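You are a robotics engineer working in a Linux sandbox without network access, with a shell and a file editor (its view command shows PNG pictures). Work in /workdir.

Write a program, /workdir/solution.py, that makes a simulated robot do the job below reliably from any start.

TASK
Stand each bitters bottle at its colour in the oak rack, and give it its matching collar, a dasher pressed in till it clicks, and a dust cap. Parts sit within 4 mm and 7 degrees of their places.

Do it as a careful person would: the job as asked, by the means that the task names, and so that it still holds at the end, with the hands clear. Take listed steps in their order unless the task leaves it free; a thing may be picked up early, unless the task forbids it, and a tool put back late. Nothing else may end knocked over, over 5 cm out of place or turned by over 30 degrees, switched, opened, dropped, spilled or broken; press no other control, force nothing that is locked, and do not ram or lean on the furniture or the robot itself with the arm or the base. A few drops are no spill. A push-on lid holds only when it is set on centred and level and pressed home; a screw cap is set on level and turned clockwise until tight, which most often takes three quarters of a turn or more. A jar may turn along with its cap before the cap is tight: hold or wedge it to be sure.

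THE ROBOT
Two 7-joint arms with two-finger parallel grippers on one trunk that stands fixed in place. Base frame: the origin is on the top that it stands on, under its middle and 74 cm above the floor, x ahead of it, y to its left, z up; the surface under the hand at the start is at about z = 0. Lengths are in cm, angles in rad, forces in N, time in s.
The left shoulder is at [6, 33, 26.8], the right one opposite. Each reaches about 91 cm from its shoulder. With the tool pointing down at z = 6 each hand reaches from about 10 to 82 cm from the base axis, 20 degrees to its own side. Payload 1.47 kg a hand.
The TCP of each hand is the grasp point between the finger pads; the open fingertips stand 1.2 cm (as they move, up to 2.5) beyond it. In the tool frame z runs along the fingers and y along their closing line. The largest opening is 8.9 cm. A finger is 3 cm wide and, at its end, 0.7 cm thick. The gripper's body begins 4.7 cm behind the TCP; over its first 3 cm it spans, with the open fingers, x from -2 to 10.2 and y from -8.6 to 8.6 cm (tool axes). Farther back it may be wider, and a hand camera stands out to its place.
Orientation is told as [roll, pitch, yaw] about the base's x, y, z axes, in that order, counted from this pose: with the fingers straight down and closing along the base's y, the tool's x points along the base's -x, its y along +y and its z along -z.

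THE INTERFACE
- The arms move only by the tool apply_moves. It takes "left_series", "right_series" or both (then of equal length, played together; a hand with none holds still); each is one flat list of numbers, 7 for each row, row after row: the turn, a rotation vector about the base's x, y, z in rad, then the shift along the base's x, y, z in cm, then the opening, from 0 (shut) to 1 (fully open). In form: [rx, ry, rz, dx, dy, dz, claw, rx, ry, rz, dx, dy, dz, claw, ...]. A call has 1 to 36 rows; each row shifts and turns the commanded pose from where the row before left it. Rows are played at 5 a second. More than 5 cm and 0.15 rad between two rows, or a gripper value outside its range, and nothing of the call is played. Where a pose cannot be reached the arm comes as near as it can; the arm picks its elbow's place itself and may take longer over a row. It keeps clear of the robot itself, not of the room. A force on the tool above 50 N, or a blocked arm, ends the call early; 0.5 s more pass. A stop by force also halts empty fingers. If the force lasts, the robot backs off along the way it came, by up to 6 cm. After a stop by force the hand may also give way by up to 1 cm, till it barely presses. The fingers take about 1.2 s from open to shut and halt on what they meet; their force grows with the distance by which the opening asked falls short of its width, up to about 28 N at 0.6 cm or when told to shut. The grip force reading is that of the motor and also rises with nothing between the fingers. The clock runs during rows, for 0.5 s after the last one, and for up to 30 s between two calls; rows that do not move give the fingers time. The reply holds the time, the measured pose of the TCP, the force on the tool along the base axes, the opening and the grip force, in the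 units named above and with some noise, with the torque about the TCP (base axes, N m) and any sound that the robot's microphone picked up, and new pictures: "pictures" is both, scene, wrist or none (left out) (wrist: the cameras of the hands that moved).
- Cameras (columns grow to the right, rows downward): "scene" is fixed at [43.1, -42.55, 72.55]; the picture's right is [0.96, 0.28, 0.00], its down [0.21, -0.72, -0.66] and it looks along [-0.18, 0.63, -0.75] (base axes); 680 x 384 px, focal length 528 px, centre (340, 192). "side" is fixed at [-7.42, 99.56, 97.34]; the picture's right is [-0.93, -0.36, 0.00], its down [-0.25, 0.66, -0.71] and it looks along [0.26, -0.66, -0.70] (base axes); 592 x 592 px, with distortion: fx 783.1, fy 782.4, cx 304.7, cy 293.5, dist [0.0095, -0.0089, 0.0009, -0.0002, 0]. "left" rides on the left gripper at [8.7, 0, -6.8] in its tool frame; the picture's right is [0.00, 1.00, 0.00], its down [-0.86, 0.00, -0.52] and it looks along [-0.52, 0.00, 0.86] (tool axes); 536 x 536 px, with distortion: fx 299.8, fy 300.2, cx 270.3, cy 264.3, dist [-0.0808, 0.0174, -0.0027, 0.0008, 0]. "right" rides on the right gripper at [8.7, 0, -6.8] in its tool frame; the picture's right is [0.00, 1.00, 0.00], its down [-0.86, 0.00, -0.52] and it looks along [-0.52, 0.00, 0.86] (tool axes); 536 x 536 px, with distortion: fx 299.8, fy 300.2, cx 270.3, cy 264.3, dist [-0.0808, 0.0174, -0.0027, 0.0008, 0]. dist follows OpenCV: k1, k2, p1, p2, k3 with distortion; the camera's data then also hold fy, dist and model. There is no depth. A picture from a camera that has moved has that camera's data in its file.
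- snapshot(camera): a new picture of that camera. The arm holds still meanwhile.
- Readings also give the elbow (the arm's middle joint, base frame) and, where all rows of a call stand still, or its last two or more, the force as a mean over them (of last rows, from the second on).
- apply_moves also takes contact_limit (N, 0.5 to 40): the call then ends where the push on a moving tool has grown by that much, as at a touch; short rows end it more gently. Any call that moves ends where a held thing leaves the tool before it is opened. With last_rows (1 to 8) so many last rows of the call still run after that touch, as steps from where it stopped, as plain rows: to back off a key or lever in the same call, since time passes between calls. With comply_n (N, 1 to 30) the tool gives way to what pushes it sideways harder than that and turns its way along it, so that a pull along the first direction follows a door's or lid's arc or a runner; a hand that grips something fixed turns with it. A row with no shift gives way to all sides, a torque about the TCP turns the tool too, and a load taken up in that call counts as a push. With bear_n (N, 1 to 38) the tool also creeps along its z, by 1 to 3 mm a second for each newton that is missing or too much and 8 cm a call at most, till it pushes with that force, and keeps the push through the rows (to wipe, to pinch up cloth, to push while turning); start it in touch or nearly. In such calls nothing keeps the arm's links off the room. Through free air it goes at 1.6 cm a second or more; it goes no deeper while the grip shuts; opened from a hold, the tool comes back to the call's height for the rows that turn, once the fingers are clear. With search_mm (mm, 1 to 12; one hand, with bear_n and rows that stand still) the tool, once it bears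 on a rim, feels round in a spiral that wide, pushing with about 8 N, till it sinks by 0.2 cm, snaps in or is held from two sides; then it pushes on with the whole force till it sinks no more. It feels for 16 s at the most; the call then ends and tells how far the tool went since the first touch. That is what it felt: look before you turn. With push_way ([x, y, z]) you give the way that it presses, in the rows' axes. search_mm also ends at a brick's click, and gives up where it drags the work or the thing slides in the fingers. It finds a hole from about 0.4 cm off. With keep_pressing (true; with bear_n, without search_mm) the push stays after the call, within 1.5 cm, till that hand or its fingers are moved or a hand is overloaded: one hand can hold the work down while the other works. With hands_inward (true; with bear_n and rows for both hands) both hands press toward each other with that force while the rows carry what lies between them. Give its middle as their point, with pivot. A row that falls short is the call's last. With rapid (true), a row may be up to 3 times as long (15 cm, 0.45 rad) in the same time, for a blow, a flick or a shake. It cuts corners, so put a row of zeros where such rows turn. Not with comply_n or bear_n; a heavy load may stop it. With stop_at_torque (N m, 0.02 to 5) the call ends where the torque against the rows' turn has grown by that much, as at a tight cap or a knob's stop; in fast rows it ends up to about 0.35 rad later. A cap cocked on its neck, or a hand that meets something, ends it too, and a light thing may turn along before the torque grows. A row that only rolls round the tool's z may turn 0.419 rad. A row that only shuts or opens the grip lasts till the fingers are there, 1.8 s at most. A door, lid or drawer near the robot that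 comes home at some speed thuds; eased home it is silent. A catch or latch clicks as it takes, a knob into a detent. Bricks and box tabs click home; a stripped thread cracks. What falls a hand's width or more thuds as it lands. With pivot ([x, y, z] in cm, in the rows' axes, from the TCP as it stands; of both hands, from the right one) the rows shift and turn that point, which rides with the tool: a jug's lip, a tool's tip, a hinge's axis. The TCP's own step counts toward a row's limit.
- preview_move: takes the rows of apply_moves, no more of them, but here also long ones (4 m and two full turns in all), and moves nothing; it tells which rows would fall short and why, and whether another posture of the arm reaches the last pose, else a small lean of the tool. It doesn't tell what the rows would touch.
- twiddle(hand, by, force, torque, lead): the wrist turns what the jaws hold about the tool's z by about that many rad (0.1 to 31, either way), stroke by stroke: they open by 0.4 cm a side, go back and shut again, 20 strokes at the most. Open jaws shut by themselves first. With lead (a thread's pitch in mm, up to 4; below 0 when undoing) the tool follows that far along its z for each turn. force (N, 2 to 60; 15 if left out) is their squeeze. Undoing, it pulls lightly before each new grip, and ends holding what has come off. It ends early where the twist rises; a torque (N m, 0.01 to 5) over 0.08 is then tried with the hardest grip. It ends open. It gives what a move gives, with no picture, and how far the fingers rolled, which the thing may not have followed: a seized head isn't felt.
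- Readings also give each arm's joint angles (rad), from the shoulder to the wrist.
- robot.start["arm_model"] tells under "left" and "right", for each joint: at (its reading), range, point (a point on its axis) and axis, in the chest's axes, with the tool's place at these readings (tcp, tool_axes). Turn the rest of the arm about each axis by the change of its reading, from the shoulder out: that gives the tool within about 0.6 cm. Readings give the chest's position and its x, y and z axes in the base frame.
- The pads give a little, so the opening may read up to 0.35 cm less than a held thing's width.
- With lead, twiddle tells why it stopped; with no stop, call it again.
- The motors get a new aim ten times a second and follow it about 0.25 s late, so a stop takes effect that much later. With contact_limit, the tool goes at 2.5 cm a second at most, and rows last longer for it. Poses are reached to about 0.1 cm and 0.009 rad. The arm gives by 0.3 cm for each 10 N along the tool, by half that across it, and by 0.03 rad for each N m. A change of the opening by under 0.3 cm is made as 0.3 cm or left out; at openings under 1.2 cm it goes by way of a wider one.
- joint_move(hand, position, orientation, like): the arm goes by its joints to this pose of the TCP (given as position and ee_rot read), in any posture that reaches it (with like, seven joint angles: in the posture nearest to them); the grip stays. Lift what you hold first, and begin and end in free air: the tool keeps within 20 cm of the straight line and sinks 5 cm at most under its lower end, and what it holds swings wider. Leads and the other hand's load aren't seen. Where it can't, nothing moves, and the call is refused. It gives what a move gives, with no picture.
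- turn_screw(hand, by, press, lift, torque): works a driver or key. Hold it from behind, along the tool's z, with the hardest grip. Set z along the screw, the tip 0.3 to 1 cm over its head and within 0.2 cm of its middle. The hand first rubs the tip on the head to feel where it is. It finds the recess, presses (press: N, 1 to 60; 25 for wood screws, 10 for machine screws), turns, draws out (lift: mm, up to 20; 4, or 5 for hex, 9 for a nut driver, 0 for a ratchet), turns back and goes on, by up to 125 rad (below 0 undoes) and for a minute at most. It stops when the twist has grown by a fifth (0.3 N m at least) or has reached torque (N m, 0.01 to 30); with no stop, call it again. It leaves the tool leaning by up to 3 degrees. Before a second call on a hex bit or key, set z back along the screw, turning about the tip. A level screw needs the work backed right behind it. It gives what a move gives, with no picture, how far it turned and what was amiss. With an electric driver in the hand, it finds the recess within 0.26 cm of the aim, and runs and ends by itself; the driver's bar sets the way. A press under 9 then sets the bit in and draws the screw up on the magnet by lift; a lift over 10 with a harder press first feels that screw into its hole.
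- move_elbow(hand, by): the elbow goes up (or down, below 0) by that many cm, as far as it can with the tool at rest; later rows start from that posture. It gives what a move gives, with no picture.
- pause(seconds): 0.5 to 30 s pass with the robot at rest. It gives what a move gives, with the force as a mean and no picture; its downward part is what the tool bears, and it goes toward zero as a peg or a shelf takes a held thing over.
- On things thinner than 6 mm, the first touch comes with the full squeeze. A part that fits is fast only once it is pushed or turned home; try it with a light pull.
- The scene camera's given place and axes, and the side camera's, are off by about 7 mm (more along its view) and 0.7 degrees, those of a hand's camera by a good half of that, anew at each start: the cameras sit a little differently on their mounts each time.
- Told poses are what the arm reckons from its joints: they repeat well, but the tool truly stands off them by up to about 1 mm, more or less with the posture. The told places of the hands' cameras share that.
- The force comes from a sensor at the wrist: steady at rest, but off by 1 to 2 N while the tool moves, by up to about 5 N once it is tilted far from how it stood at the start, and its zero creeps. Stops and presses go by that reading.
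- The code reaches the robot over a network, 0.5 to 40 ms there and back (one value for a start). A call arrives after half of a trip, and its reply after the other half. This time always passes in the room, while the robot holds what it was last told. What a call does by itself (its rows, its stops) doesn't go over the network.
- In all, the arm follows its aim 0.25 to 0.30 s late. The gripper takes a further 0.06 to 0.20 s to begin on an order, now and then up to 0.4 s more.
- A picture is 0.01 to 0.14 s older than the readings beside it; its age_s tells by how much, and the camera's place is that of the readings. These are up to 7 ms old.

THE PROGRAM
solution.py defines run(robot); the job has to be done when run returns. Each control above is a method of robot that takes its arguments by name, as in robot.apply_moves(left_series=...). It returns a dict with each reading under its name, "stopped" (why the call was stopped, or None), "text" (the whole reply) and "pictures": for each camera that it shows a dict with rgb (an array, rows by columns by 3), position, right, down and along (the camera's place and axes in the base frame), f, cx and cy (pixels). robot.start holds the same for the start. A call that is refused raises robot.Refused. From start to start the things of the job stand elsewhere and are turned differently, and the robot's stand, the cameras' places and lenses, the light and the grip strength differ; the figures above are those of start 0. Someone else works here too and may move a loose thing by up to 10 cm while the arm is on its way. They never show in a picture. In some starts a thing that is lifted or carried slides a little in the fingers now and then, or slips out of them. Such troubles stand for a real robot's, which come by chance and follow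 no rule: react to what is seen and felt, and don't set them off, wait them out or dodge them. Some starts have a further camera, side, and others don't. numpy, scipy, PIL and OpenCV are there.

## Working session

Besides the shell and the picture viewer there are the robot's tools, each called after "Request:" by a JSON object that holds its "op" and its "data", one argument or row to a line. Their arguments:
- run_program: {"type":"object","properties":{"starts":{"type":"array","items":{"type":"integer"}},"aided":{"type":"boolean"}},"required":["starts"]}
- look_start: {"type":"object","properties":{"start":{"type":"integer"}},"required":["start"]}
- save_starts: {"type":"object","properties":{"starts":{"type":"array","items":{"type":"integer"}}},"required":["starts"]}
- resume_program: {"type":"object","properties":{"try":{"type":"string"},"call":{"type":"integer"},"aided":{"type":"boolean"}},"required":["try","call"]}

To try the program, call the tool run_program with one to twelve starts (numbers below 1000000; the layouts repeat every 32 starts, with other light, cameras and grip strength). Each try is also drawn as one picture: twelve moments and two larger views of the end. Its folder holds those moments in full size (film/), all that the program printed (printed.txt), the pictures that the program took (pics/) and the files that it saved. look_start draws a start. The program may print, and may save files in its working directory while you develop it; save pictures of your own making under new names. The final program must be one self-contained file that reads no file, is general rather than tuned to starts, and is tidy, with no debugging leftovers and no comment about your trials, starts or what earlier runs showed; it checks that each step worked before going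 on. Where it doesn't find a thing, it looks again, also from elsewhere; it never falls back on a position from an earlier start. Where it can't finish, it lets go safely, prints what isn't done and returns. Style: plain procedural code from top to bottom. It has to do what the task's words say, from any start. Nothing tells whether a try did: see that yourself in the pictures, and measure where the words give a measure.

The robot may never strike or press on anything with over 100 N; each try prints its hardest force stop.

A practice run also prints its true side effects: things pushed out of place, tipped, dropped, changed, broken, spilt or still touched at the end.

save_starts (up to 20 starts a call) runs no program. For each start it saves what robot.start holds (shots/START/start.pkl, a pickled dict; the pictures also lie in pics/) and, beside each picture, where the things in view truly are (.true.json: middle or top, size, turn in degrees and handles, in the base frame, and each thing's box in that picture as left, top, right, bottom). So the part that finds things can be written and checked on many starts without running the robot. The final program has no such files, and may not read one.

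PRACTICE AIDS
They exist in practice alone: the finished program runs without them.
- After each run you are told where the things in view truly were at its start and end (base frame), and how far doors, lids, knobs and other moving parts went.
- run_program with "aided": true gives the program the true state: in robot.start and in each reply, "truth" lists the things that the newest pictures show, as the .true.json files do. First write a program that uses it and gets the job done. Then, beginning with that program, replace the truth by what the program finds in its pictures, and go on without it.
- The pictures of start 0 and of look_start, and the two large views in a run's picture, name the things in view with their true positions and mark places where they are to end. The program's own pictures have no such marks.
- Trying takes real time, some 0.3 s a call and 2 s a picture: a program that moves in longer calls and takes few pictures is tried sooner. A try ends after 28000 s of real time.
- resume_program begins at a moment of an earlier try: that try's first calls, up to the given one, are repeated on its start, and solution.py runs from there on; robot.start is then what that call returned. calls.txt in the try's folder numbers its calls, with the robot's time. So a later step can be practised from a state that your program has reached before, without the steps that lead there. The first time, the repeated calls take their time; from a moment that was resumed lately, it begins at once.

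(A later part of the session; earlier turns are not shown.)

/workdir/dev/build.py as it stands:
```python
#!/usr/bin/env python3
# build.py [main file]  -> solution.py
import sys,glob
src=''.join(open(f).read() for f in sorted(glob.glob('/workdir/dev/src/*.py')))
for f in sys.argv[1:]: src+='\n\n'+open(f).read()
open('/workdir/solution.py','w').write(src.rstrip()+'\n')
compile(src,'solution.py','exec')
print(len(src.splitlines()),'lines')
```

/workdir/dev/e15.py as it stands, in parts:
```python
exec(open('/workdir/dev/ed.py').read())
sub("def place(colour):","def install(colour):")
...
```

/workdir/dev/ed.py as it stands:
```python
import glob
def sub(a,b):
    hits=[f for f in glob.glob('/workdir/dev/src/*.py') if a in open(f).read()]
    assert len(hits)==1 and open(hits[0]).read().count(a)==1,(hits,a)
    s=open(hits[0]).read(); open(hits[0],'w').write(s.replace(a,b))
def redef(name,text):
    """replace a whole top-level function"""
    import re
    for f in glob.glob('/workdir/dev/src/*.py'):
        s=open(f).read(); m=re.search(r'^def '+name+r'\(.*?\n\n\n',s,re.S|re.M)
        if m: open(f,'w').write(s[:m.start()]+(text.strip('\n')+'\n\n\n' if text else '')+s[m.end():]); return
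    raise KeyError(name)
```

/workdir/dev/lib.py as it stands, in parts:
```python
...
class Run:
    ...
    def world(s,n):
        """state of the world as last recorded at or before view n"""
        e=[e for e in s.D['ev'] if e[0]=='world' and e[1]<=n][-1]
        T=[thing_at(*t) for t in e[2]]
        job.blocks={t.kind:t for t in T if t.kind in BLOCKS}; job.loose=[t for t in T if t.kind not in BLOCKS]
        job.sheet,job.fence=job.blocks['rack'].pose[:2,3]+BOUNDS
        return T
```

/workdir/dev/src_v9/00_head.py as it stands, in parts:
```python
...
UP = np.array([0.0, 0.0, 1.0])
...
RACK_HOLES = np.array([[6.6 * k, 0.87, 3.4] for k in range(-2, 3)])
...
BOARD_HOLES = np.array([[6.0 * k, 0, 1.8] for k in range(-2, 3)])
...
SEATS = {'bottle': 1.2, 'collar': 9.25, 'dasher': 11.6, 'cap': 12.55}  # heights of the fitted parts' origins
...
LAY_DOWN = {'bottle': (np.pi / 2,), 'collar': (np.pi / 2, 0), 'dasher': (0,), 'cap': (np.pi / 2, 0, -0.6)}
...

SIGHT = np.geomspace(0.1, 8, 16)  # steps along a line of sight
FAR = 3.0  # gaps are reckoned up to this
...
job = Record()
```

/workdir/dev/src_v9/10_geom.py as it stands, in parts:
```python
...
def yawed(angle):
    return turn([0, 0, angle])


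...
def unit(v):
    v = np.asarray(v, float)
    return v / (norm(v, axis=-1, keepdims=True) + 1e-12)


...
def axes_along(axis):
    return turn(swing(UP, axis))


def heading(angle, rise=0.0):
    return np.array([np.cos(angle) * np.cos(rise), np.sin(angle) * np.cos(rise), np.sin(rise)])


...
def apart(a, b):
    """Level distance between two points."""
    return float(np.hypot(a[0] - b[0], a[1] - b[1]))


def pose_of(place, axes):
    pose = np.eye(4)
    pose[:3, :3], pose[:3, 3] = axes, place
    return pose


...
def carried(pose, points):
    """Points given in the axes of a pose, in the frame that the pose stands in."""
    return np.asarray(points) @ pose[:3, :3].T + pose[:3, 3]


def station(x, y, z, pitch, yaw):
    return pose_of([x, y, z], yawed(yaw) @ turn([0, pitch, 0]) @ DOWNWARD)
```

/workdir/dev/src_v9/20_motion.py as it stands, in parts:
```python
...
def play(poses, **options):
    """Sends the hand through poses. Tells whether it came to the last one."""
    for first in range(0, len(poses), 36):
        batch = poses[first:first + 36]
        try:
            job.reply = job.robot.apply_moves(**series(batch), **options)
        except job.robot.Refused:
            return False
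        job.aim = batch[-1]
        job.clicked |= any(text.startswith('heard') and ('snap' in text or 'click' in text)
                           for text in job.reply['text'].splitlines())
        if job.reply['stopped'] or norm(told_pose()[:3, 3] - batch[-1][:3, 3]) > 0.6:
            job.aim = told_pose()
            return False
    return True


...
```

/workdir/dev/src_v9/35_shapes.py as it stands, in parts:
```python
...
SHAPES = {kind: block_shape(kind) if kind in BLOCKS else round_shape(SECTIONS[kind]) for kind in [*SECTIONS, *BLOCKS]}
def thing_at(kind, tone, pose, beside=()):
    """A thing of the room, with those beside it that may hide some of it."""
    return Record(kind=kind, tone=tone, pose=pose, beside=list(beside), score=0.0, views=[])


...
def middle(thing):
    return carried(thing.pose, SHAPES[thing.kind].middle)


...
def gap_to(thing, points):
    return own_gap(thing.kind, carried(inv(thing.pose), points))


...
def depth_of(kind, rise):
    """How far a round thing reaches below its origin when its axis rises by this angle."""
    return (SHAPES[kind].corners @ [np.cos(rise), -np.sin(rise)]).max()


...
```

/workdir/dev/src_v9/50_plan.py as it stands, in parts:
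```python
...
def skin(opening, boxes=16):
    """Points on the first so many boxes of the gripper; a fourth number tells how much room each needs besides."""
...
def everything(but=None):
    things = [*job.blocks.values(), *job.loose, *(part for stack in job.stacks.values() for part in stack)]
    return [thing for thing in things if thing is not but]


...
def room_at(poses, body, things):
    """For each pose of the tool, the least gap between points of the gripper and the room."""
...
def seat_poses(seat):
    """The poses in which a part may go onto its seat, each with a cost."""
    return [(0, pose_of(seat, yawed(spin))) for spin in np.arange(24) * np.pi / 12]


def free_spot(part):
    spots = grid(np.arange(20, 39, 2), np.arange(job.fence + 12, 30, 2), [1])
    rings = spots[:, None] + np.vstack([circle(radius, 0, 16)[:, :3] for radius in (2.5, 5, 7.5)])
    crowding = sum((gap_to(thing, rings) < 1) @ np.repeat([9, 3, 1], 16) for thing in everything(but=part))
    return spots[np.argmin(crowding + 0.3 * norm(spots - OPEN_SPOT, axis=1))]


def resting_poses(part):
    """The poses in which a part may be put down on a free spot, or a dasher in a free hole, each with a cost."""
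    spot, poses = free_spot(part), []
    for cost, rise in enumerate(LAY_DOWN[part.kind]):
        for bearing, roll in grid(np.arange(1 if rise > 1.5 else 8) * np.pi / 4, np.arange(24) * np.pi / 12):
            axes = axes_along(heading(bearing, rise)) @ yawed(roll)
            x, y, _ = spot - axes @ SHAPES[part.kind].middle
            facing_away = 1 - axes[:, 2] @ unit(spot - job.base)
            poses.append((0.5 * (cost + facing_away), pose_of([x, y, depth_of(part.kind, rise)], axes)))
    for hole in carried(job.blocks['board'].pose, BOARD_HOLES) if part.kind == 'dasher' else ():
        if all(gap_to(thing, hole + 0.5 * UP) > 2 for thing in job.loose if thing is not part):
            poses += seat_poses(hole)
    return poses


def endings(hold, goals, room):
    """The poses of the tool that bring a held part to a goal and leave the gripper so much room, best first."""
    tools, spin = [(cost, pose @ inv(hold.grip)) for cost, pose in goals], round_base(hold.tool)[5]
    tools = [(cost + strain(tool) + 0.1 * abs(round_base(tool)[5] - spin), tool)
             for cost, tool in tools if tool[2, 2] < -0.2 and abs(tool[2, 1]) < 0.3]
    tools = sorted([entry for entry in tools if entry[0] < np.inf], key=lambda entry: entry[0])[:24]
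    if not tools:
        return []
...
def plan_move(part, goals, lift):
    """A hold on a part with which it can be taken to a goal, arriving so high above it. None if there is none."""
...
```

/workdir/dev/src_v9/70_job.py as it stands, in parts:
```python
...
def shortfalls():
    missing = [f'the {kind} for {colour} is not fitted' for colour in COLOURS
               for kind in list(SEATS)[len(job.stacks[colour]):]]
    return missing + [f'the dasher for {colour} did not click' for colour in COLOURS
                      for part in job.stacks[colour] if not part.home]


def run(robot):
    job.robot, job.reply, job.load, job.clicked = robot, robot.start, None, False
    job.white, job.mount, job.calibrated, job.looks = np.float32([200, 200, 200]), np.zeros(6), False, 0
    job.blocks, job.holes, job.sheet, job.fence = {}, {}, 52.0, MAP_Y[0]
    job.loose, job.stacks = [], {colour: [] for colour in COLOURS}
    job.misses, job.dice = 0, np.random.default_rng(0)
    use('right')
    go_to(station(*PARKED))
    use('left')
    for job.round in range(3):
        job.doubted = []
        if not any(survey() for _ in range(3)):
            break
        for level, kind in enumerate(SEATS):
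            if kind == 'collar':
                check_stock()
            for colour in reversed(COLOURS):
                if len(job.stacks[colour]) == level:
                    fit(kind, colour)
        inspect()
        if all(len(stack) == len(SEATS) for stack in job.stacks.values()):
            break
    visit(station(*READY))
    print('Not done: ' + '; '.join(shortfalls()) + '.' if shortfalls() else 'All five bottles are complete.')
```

```bash
cd /workdir/dev; cat > t46.py <<'EOF'
exec(open('/workdir/dev/lib.py').read())
in_reach=lambda ways: True
def case(name,n,colours):
    R=Run(name); T=R.world(n)
    bottles=[t for t in T if t.kind=='bottle']
    job.loose=[t for t in job.loose if t.kind!='cap' or middle(t)[2]>10]
    cap=thing_at('cap','black',pose_of([0,0,-50],np.eye(3)))
    spot=free_spot(cap); print(name,'spot',spot,'fence',round(job.fence,1),'cups',[middle(t)[:2].round(0).tolist() for t in T if t.kind=='cup'])
    B=np.arange(8)*np.pi/4
    print(' room',room_at([station(*spot+3*UP,-0.26,b+np.pi) for b in B],skin(3.0),everything()).round(1))
    for k in colours:
        hole=carried(job.blocks['rack'].pose,RACK_HOLES[k]); seat=np.r_[hole[:2],SEATS['cap']]
        keep=job.loose; job.loose=[t for t in keep if not(t.kind=='cap' and apart(middle(t),seat)<1)]; res=[]
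        for b in B:
            axes=axes_along(heading(b)); x,y,_=spot-axes@SHAPES['cap'].middle
            cap.pose=pose_of([x,y,0.85],axes); h=plan_move(cap,seat_poses(seat),5.7); res.append('  -' if h is None else f'{h.cost:.1f}')
        job.loose=keep; print(' seat',seat[:2].round(0),res)
case('029_start1000',110,(0,1))
case('027_start112',150,(0,4))
case('027_start156',108,(0,4))
EOF
timeout 550 python3 t46.py
```

```text
029_start1000 spot [30.    12.581  1.   ] fence -1.4 cups [[24.0, 2.0], [33.0, 2.0], [42.0, 2.0]]
 room [ 1.   1.2  1.2  1.2  1.2 -1.9 -2.1  0. ]
 seat [46. 48.] ['1.7', '1.8', '1.7', '1.9', '1.7', '  -', '  -', '  -']
 seat [47. 41.] ['1.7', '1.8', '1.7', '1.9', '1.7', '  -', '  -', '  -']
027_start112 spot [32.    -1.027  1.   ] fence -21.0 cups [[42.0, -18.0]]
 room [0.4 1.2 1.2 1.2 1.2 1.2 1.2 1.2]
 seat [45. 28.] ['1.9', '1.8', '1.7', '1.7', '1.8', '1.8', '1.7', '1.7']
 seat [47.  2.] ['1.9', '1.8', '1.7', '1.7', '1.8', '1.8', '1.7', '1.7']
027_start156 spot [30.    10.241  1.   ] fence -11.8 cups [[33.0, -8.0], [42.0, -8.0], [24.0, -8.0]]
 room [1.2 1.2 1.2 1.2 1.2 1.2 1.2 1.2]
 seat [47. 37.] ['1.7', '1.8', '1.7', '1.7', '1.7', '1.8', '1.7', '1.7']
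 seat [47. 11.] ['1.7', '1.8', '1.7', '1.7', '1.7', '1.8', '1.7', '1.7']
```

```bash
cd /workdir/dev; cat > e16.py <<'EOF'
exec(open('/workdir/dev/ed.py').read())
redef('resting_poses','''
def resting_poses(part):
    """The poses in which a part may be put down on a free spot, or a dasher in a free hole, each with a cost.

    A lying part should point away from the base and into the open: the hand's camera stands out on that side
    when the part is taken up again.
    """
    spot, poses = free_spot(part), []
    for cost, rise in enumerate(LAY_DOWN[part.kind]):
        for bearing in np.arange(1 if rise > 1.5 else 8) * np.pi / 4:
            axes, retaking = axes_along(heading(bearing, rise)), station(*spot + 3 * UP, -0.26, bearing + np.pi)
            x, y, _ = spot - axes @ SHAPES[part.kind].middle
            facing_away = axes[:, 2] @ unit(spot - job.base)
            hemmed_in = rise < 1.5 and room_at([retaking], skin(3.0), everything(but=part))[0] < 0.7
            poses += [(0.5 * (cost + 1 - facing_away) + 2 * hemmed_in,
                       pose_of([x, y, depth_of(part.kind, rise)], axes @ yawed(roll)))
                      for roll in np.arange(24) * np.pi / 12]
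    for hole in carried(job.blocks['board'].pose, BOARD_HOLES) if part.kind == 'dasher' else ():
        if all(gap_to(thing, hole + 0.5 * UP) > 2 for thing in job.loose if thing is not part):
            poses += seat_poses(hole)
    return poses
''')
sub("""                           for text in job.reply['text'].splitlines())
""","""                           for text in job.reply['text'].splitlines())
        job.mishaps += [mishap for sign, mishap in MISHAPS.items() if sign in job.reply['text']]
""")
sub("""SIGHT = np.geomspace""","""# What the robot's replies may tell of, and how the closing report words it.
MISHAPS = {'left the tool': 'a part slipped out of the fingers', 'thud': 'something was heard to fall'}

SIGHT = np.geomspace""")
sub("    job.misses, job.dice = 0, np.random.default_rng(0)\n","    job.misses, job.mishaps, job.dice = 0, [], np.random.default_rng(0)\n")
sub("""    print('Not done: ' + '; '.join(shortfalls()) + '.' if shortfalls() else 'All five bottles are complete.')""",
"""    print('Not done: ' + '; '.join(shortfalls()) + '.' if shortfalls() else 'All five bottles are complete.')
    if job.mishaps:
        print('On the way: ' + '; '.join(job.mishaps) + '.')""")
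EOF
python3 e16.py; python3 final.py; python3 build.py x_dev.py; grep -h "  ! " ../runs/0[12]*/trace.txt | sed 's/.*  ! //; s/[0-9.]\+/N/g' | cut -c1-110 | sort | uniq -c | sort -rn | head -14
```

```text
1595 lines
unused top ['run'] twice []
1666 lines
    267 apply_moves ['heard: snap'] w N
     76 apply_moves ["left hand out of reach, approached as far as the arm can: row N (row N: the arm would meet the r
     59 apply_moves ['left hand out of reach, approached as far as the arm can: row N (row N: joint N, N at its end (N
     16 apply_moves ['stopped in row N (left hand): the held thing left the tool; the commanded pose is now the measur
      4 REFUSED joint_move it found no way there; nothing moved
      3 move_elbow ['left hand out of reach, approached as far as the arm can: row N'] w N
      3 apply_moves ['heard: thud'] w N
      2 apply_moves ["right hand out of reach, approached as far as the arm can: row N (row N: the arm would meet the 
      1 apply_moves ['right hand out of reach, approached as far as the arm can: row N (row N: the arm would meet the 
      1 apply_moves ['left hand out of reach, approached as far as the arm can: row N (row N: joint N at its end (N is
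      1 apply_moves ['heard: thud, thud'] w N
      1 apply_moves ['heard: thud', 'stopped in row N (left hand): the held thing left the tool; the commanded pose is
```

Request:
{"op": "run_program", "data": {
  "starts": [1000,1010,1011],
  "aided": true
}}

```text
start 1000: the program ran to its end; ended at 1147 s after 653 calls; force stops 0; side effects: none; picture: runs/030_start1000/film.png
truly, at the start (base frame, cm): oak bitters rack middle [46.0, 34.6, 1.7], turned -88.0 degrees; red bitters bottle middle [29.3, 16.2, 5.2], turned 124.0 degrees; red collar middle [35.3, 36.7, 2.5], turned -88.0 degrees; black dust cap middle [14.7, 53.1, 1.1], turned 20.0 degrees; orange bitters bottle middle [39.2, 10.4, 5.2], turned -49.0 degrees; orange collar middle [40.3, 54.9, 1.5], turned -51.0 degrees; black dust cap middle [14.5, 46.3, 1.1], turned 55.0 degrees; yellow bitters bottle middle [20.2, 21.9, 5.2], turned -46.0 degrees; yellow collar middle [35.5, 30.7, 2.5], turned -88.0 degrees; black dust cap middle [20.3, 41.8, 0.8], turned 96.0 degrees; green bitters bottle middle [14.4, 11.4, 5.2], turned -180.0 degrees; green collar middle [35.1, 42.7, 2.5], turned -88.0 degrees; black dust cap middle [22.3, 38.5, 2.9], turned 84.0 degrees; purple bitters bottle middle [36.7, 18.1, 5.2], turned -80.0 degrees; purple collar middle [33.9, 48.1, 2.5], turned -100.0 degrees; black dust cap middle [19.8, 30.1, 1.1], turned 133.0 degrees
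truly, at the end (base frame, cm): oak bitters rack middle [46.0, 34.6, 1.7], turned -88.0 degrees; red bitters bottle middle [46.5, 47.9, 6.4], turned -177.0 degrees; red collar middle [46.6, 47.9, 9.9], turned -73.0 degrees; black dust cap middle [47.0, 34.7, 13.7], turned -40.0 degrees; orange bitters bottle middle [46.7, 41.3, 6.4], turned -3.0 degrees; orange collar middle [46.8, 41.4, 9.9], turned 161.0 degrees; black dust cap middle [47.4, 21.4, 13.7], turned -50.0 degrees; yellow bitters bottle middle [47.0, 34.7, 6.4], turned -31.0 degrees; yellow collar middle [47.0, 34.7, 9.9], turned -88.0 degrees; black dust cap middle [46.8, 41.3, 13.7], turned -47.0 degrees; green bitters bottle middle [47.2, 28.1, 6.4], turned -120.0 degrees; green collar middle [47.3, 28.0, 9.9], turned -117.0 degrees; black dust cap middle [47.3, 28.0, 13.7], turned 55.0 degrees; purple bitters bottle middle [47.5, 21.4, 6.4], turned -64.0 degrees; purple collar middle [47.6, 21.4, 9.9], turned -144.0 degrees; black dust cap middle [46.5, 47.9, 13.7], turned 60.0 degrees
All five bottles are complete.

start 1010: the program ran to its end; ended at 1053 s after 618 calls; force stops 0; side effects: none; picture: runs/030_start1010/film.png
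truly, at the start (base frame, cm): oak bitters rack middle [46.7, 20.1, 1.7], turned -90.0 degrees; red bitters bottle middle [29.4, 3.2, 5.2], turned -127.0 degrees; red collar middle [34.5, 25.5, 2.5], turned -90.0 degrees; black dust cap middle [14.8, 42.7, 1.1], turned -104.0 degrees; orange bitters bottle middle [36.3, 3.4, 5.2], turned 105.0 degrees; orange collar middle [32.4, 45.9, 2.5], turned -10.0 degrees; black dust cap middle [19.1, 34.4, 1.1], turned -7.0 degrees; yellow bitters bottle middle [12.9, 9.4, 5.2], turned -178.0 degrees; yellow collar middle [34.5, 19.5, 2.5], turned -90.0 degrees; black dust cap middle [22.8, 29.5, 2.9], turned 47.0 degrees; green bitters bottle middle [22.3, 3.2, 5.2], turned -62.0 degrees; green collar middle [34.5, 31.5, 2.5], turned -90.0 degrees; black dust cap middle [17.0, 23.7, 1.1], turned -104.0 degrees; purple bitters bottle middle [32.7, 11.1, 5.2], turned -68.0 degrees; purple collar middle [36.3, 36.8, 2.5], turned -115.0 degrees; black dust cap middle [16.8, 16.0, 1.1], turned -161.0 degrees
truly, at the end (base frame, cm): oak bitters rack middle [46.7, 20.1, 1.7], turned -90.0 degrees; red bitters bottle middle [47.6, 33.3, 6.4], turned -71.0 degrees; red collar middle [47.7, 33.3, 9.9], turned -76.0 degrees; black dust cap middle [47.7, 6.8, 13.7], turned -179.0 degrees; orange bitters bottle middle [47.7, 26.7, 6.4], turned 135.0 degrees; orange collar middle [47.8, 26.8, 9.9], turned -40.0 degrees; black dust cap middle [47.6, 13.5, 13.7], turned -37.0 degrees; yellow bitters bottle middle [47.6, 20.1, 6.4], turned -118.0 degrees; yellow collar middle [47.7, 20.1, 9.9], turned -76.0 degrees; black dust cap middle [47.7, 20.0, 13.7], turned 46.0 degrees; green bitters bottle middle [47.6, 13.4, 6.4], turned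 -32.0 degrees; green collar middle [47.7, 13.4, 9.9], turned -103.0 degrees; black dust cap middle [47.7, 33.3, 13.7], turned -89.0 degrees; purple bitters bottle middle [47.6, 6.8, 6.4], turned -54.0 degrees; purple collar middle [47.7, 6.8, 9.9], turned -160.0 degrees; black dust cap middle [47.8, 26.8, 13.7], turned -117.0 degrees
All five bottles are complete.
On the way: a part slipped out of the fingers.

start 1011: the program ran to its end; ended at 902 s after 536 calls; force stops 0; side effects: none; picture: runs/030_start1011/film.png
truly, at the start (base frame, cm): oak bitters rack middle [45.0, 23.1, 1.7], turned -89.0 degrees; red bitters bottle middle [28.9, 8.5, 5.2], turned -106.0 degrees; red collar middle [34.5, 25.5, 2.5], turned -90.0 degrees; black dust cap middle [14.9, 45.4, 1.1], turned 20.0 degrees; orange bitters bottle middle [45.0, 1.4, 5.2], turned 141.0 degrees; orange collar middle [33.6, 43.6, 2.5], turned 154.0 degrees; black dust cap middle [22.5, 40.3, 2.9], turned 11.0 degrees; yellow bitters bottle middle [16.1, 10.1, 5.2], turned -39.0 degrees; yellow collar middle [34.4, 17.5, 2.5], turned 50.0 degrees; black dust cap middle [18.8, 28.7, 1.1], turned 162.0 degrees; green bitters bottle middle [33.8, 1.8, 5.2], turned 67.0 degrees; green collar middle [38.2, 32.1, 0.7], turned -62.0 degrees; black dust cap middle [19.3, 22.5, 1.1], turned 71.0 degrees; purple bitters bottle middle [36.7, 9.6, 5.2], turned -99.0 degrees; purple collar middle [34.5, 37.5, 2.5], turned -90.0 degrees; black dust cap middle [19.9, 17.6, 1.1], turned 110.0 degrees
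truly, at the end (base frame, cm): oak bitters rack middle [45.1, 23.1, 1.7], turned -89.0 degrees; red bitters bottle middle [45.9, 36.3, 6.4], turned -61.0 degrees; red collar middle [45.9, 36.4, 9.9], turned -75.0 degrees; black dust cap middle [45.8, 36.3, 13.7], turned -11.0 degrees; orange bitters bottle middle [45.9, 29.7, 6.4], turned 171.0 degrees; orange collar middle [45.9, 29.7, 9.9], turned 124.0 degrees; black dust cap middle [46.1, 9.8, 13.7], turned -49.0 degrees; yellow bitters bottle middle [46.0, 23.0, 6.4], turned 20.0 degrees; yellow collar middle [46.1, 23.1, 9.9], turned 64.0 degrees; black dust cap middle [46.1, 16.5, 13.7], turned 118.0 degrees; green bitters bottle middle [46.1, 16.4, 6.4], turned 95.0 degrees; green collar middle [46.2, 16.4, 9.9], turned -77.0 degrees; black dust cap middle [46.0, 23.0, 13.7], turned 66.0 degrees; purple bitters bottle middle [46.2, 9.8, 6.4], turned -84.0 degrees; purple collar middle [46.2, 9.8, 9.9], turned -101.0 degrees; black dust cap middle [45.9, 29.7, 13.7], turned 109.0 degrees
All five bottles are complete.
```

```bash
cd /workdir/dev; python3 final.py; python3 an.py '030_start*' | grep -v "survey v\|look_for\|loosen" | cut -c1-130
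```

```text
1595 lines
unused top ['run'] twice []
===== 030_start1000
[868|513] plan hold=None
[868|513] try cap orange #1 cap@[20.4,41.8,0.79]a[1.0,0.08,-0.03]s0.65
[868|513] way votes=0.00
[868|513] plan hold=False
[898|529] put_down v74-74 12s [28.9,12.6,0.83]
[922|541] try cap orange #2 cap@[29.9,12.6,0.78]a[-1.0,0,0.0]s0.71
[997|578] plan hold=None
[1028|593] put_down v85-85 11s [29.0,12.5,2.0]
[1051|605] try cap red #1 cap@[29.1,11.9,0.8]a[1.0,0.03,-0.02]s0.69
[1147|653] end 1126 {'red': 4, 'orange': 4, 'yellow': 4, 'green': 4, 'purple': 4}

skipped 0 click N 21.4 elbow zmin 31.3 Fmax 31.5 views 98
===== 030_start1010
[118|61] probe bottle number=2 height=-0.00 touched=True [2.0, -0.0]
[191|109] probe bottle number=5 height=-0.01 touched=True [1.9, 2.0]
[273|153] probe bottle number=1 height=-0.04 touched=True [-0.04]
[425|229]   ! ['stopped in row 8 (left hand): the held thing left the tool'] w 0.0
[431|231] pick v35-36 15s False collar/green@[34.5,31.5,2.5]as0.79 w4.3
[453|243] try collar green #1 collar/green@[34.6,31.5,2.5]as0.77
[778|449] probe dasher number=0 height=0.33 touched=True []
[824|480] grip dasher@[47.6,33.4,17.0]as0.52 d=[-0.23,0,0.25] r=[0,1.0,-0.0]
[824|480] seat bottle/red@[47.6,33.3,6.4]as0.24 d=[0.03,-0.03,-0.0] r=[0,0,0.0]
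[838|489] probe dasher number=1 height=-0.24 touched=True [-0.24]
[1053|618] end 1070 {'red': 4, 'orange': 4, 'yellow': 4, 'green': 4, 'purple': 4}

skipped 0 click N 24.6 elbow zmin 45.21 Fmax 29.3 views 85
===== 030_start1011
[262|136] last collar/purple@[34.1,37.1,2.5]as0.07 d=[-0.4,-0.4,0.0] r=[0,0,0.0]
[262|136] pick v25-26 4s False collar/purple@[34.5,37.5,2.5]as0.79 w4.3
[285|148] try collar purple #1 collar/purple@[32.5,35.2,2.4]as0.72
[351|182] seat bottle/green@[46.1,16.4,6.4]as0.32 d=[0.08,-0.07,-0.01] r=[0,0,0.0]
[902|536] end 933 {'red': 4, 'orange': 4, 'yellow': 4, 'green': 4, 'purple': 4}

skipped 0 click N 19.2 elbow zmin 45.3 Fmax 27.1 views 78
```

```bash
cd /workdir/dev; awk -F'[][|]' '$2>80 && $2<280' ../runs/030_start1010/trace.txt | grep -v "examine\|  jm\|plan \|carry" | sed 's#views[0-9-]* [0-9]*s##; s#target=##; s#held=##; s#kind=bottle ##' | cut -c1-140 | head -50
```

```text
[82|38] last bottle/purple@[32.9,11.14,5.2]as0.68 d=[0.1,0.1,0.0] r=[0.0,0.0,0.0]
[92|44] pick  True bottle/purple@[32.79,11.09,5.2]as0.64 w2.0
[97|47] grip bottle/purple@[47.72,6.89,12.7]as0.67 d=[0.01,-0.01,-0.04] r=[0.0,0.0,0.0]
[97|47] seat rack/oak@[46.74,20.14,1.67]as0.79 d=[-0.04,-0.01,-0.03] r=[-0.0,0.0,0.0]
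[102|51] probe number=0 height=2.01 touched=True
[109|56] probe number=1 height=2.04 touched=True
[118|61] probe number=2 height=-0.00 touched=True
[122|64] sits bottle/purple@[47.59,6.87,6.39]as0.61 d=[-0.05,-0.08,-0.01] r=[-0.0,-0.0,0.0]
[122|64] try colour=green attempt=0 part=bottle/green@[22.28,3.12,5.2]as0.69
[132|69] last bottle/green@[22.38,3.22,5.2]as0.70 d=[0.1,0.1,0.0] r=[0.0,0.0,0.0]
[142|75] pick  True bottle/green@[22.33,3.17,5.2]as0.69 w2.0
[148|78] grip bottle/green@[47.63,13.53,12.65]as0.67 d=[0.01,-0.01,-0.02] r=[0.0,-0.0,0.0]
[148|78] seat rack/oak@[46.76,20.1,1.71]as0.75 d=[-0.03,-0.04,0.01] r=[-0.0,0.0,0.0]
[153|82] probe number=0 height=1.97 touched=True
[160|87] probe number=1 height=1.92 touched=True
[166|92] probe number=2 height=2.04 touched=True
[173|97] probe number=3 height=2.06 touched=True
[180|102] probe number=4 height=2.18 touched=True
[183|105] grip bottle/green@[47.59,13.55,12.63]as0.67 d=[0.01,0.0,-0.02] r=[0.0,0.0,0.0]
[183|105] seat rack/oak@[46.74,20.13,1.71]as0.75 d=[-0.04,-0.02,0.01] r=[-0.0,0.0,0.0]
[191|109] probe number=5 height=-0.01 touched=True
[195|112] sits bottle/green@[47.63,13.52,6.39]as0.60 d=[-0.01,-0.03,-0.01] r=[0.0,0.0,0.0]
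[195|112] try colour=yellow attempt=0 part=bottle/yellow@[12.85,9.3,5.2]as0.81
[204|117] last bottle/yellow@[12.95,9.4,5.2]as0.72 d=[0.1,0.1,0.0] r=[0.0,0.0,0.0]
[214|123] pick  True bottle/yellow@[12.9,9.34,5.2]as0.81 w2.05
[220|126] grip bottle/yellow@[47.58,20.22,12.71]as0.79 d=[0.01,0.0,-0.03] r=[0.0,0.0,0.0]
[220|126] seat rack/oak@[46.76,20.11,1.74]as0.65 d=[-0.02,-0.04,0.03] r=[-0.0,0.0,0.0]
[228|129] probe number=0 height=-0.03 touched=True
[232|132] sits bottle/yellow@[47.6,20.13,6.4]as0.65 d=[-0.05,-0.02,-0.0] r=[-0.0,-0.0,0.0]
[232|132] try colour=orange attempt=0 part=bottle/orange@[36.37,3.3,5.2]as0.66
[244|137] last bottle/orange@[36.47,3.4,5.2]as0.70 d=[0.1,0.1,0.0] r=[0.0,0.0,0.0]
[254|142] pick  True bottle/orange@[36.37,3.36,5.2]as0.66 w2.0
[259|145] grip bottle/orange@[47.63,26.73,12.57]as0.76 d=[0.01,0.0,-0.02] r=[0.0,0.0,0.0]
[259|145] seat rack/oak@[46.72,20.09,1.72]as0.64 d=[-0.06,-0.06,0.02] r=[-0.0,0.0,0.0]
[264|148] probe number=0 height=1.92 touched=True
[273|153] probe number=1 height=-0.04 touched=True
[277|156] sits bottle/orange@[47.69,26.78,6.4]as0.68 d=[0.03,0.04,0.0] r=[-0.0,0.0,0.0]
[277|156] try colour=red attempt=0 part=bottle/red@[29.37,3.16,5.2]as0.62
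```

```bash
cd /workdir/dev; cp -r src src_v10; python3 final.py; cp ../solution.py final_v10.py; md5sum ../solution.py; grep -c "trace\|pickle\|truth\|open(" ../solution.py; tail -28 ../solution.py
```

```text
1595 lines
unused top ['run'] twice []
85cb4fd10c105f0c9c895d0ca7fdcb1e  ../solution.py
0


def run(robot):
    job.robot, job.reply, job.load, job.clicked = robot, robot.start, None, False
    job.white, job.mount, job.calibrated, job.looks = np.float32([200, 200, 200]), np.zeros(6), False, 0
    job.blocks, job.holes, job.sheet, job.fence = {}, {}, 52.0, MAP_Y[0]
    job.loose, job.stacks = [], {colour: [] for colour in COLOURS}
    job.misses, job.mishaps, job.dice = 0, [], np.random.default_rng(0)
    use('right')
    go_to(station(*PARKED))
    use('left')
    for job.round in range(3):
        job.doubted = []
        if not any(survey() for _ in range(3)):
            break
        for level, kind in enumerate(SEATS):
            if kind == 'collar':
                check_stock()
            for colour in reversed(COLOURS):
                if len(job.stacks[colour]) == level:
                    fit(kind, colour)
        inspect()
        if all(len(stack) == len(SEATS) for stack in job.stacks.values()):
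            break
    visit(station(*READY))
    print('Not done: ' + '; '.join(shortfalls()) + '.' if shortfalls() else 'All five bottles are complete.')
    if job.mishaps:
        print('On the way: ' + '; '.join(job.mishaps) + '.')
```

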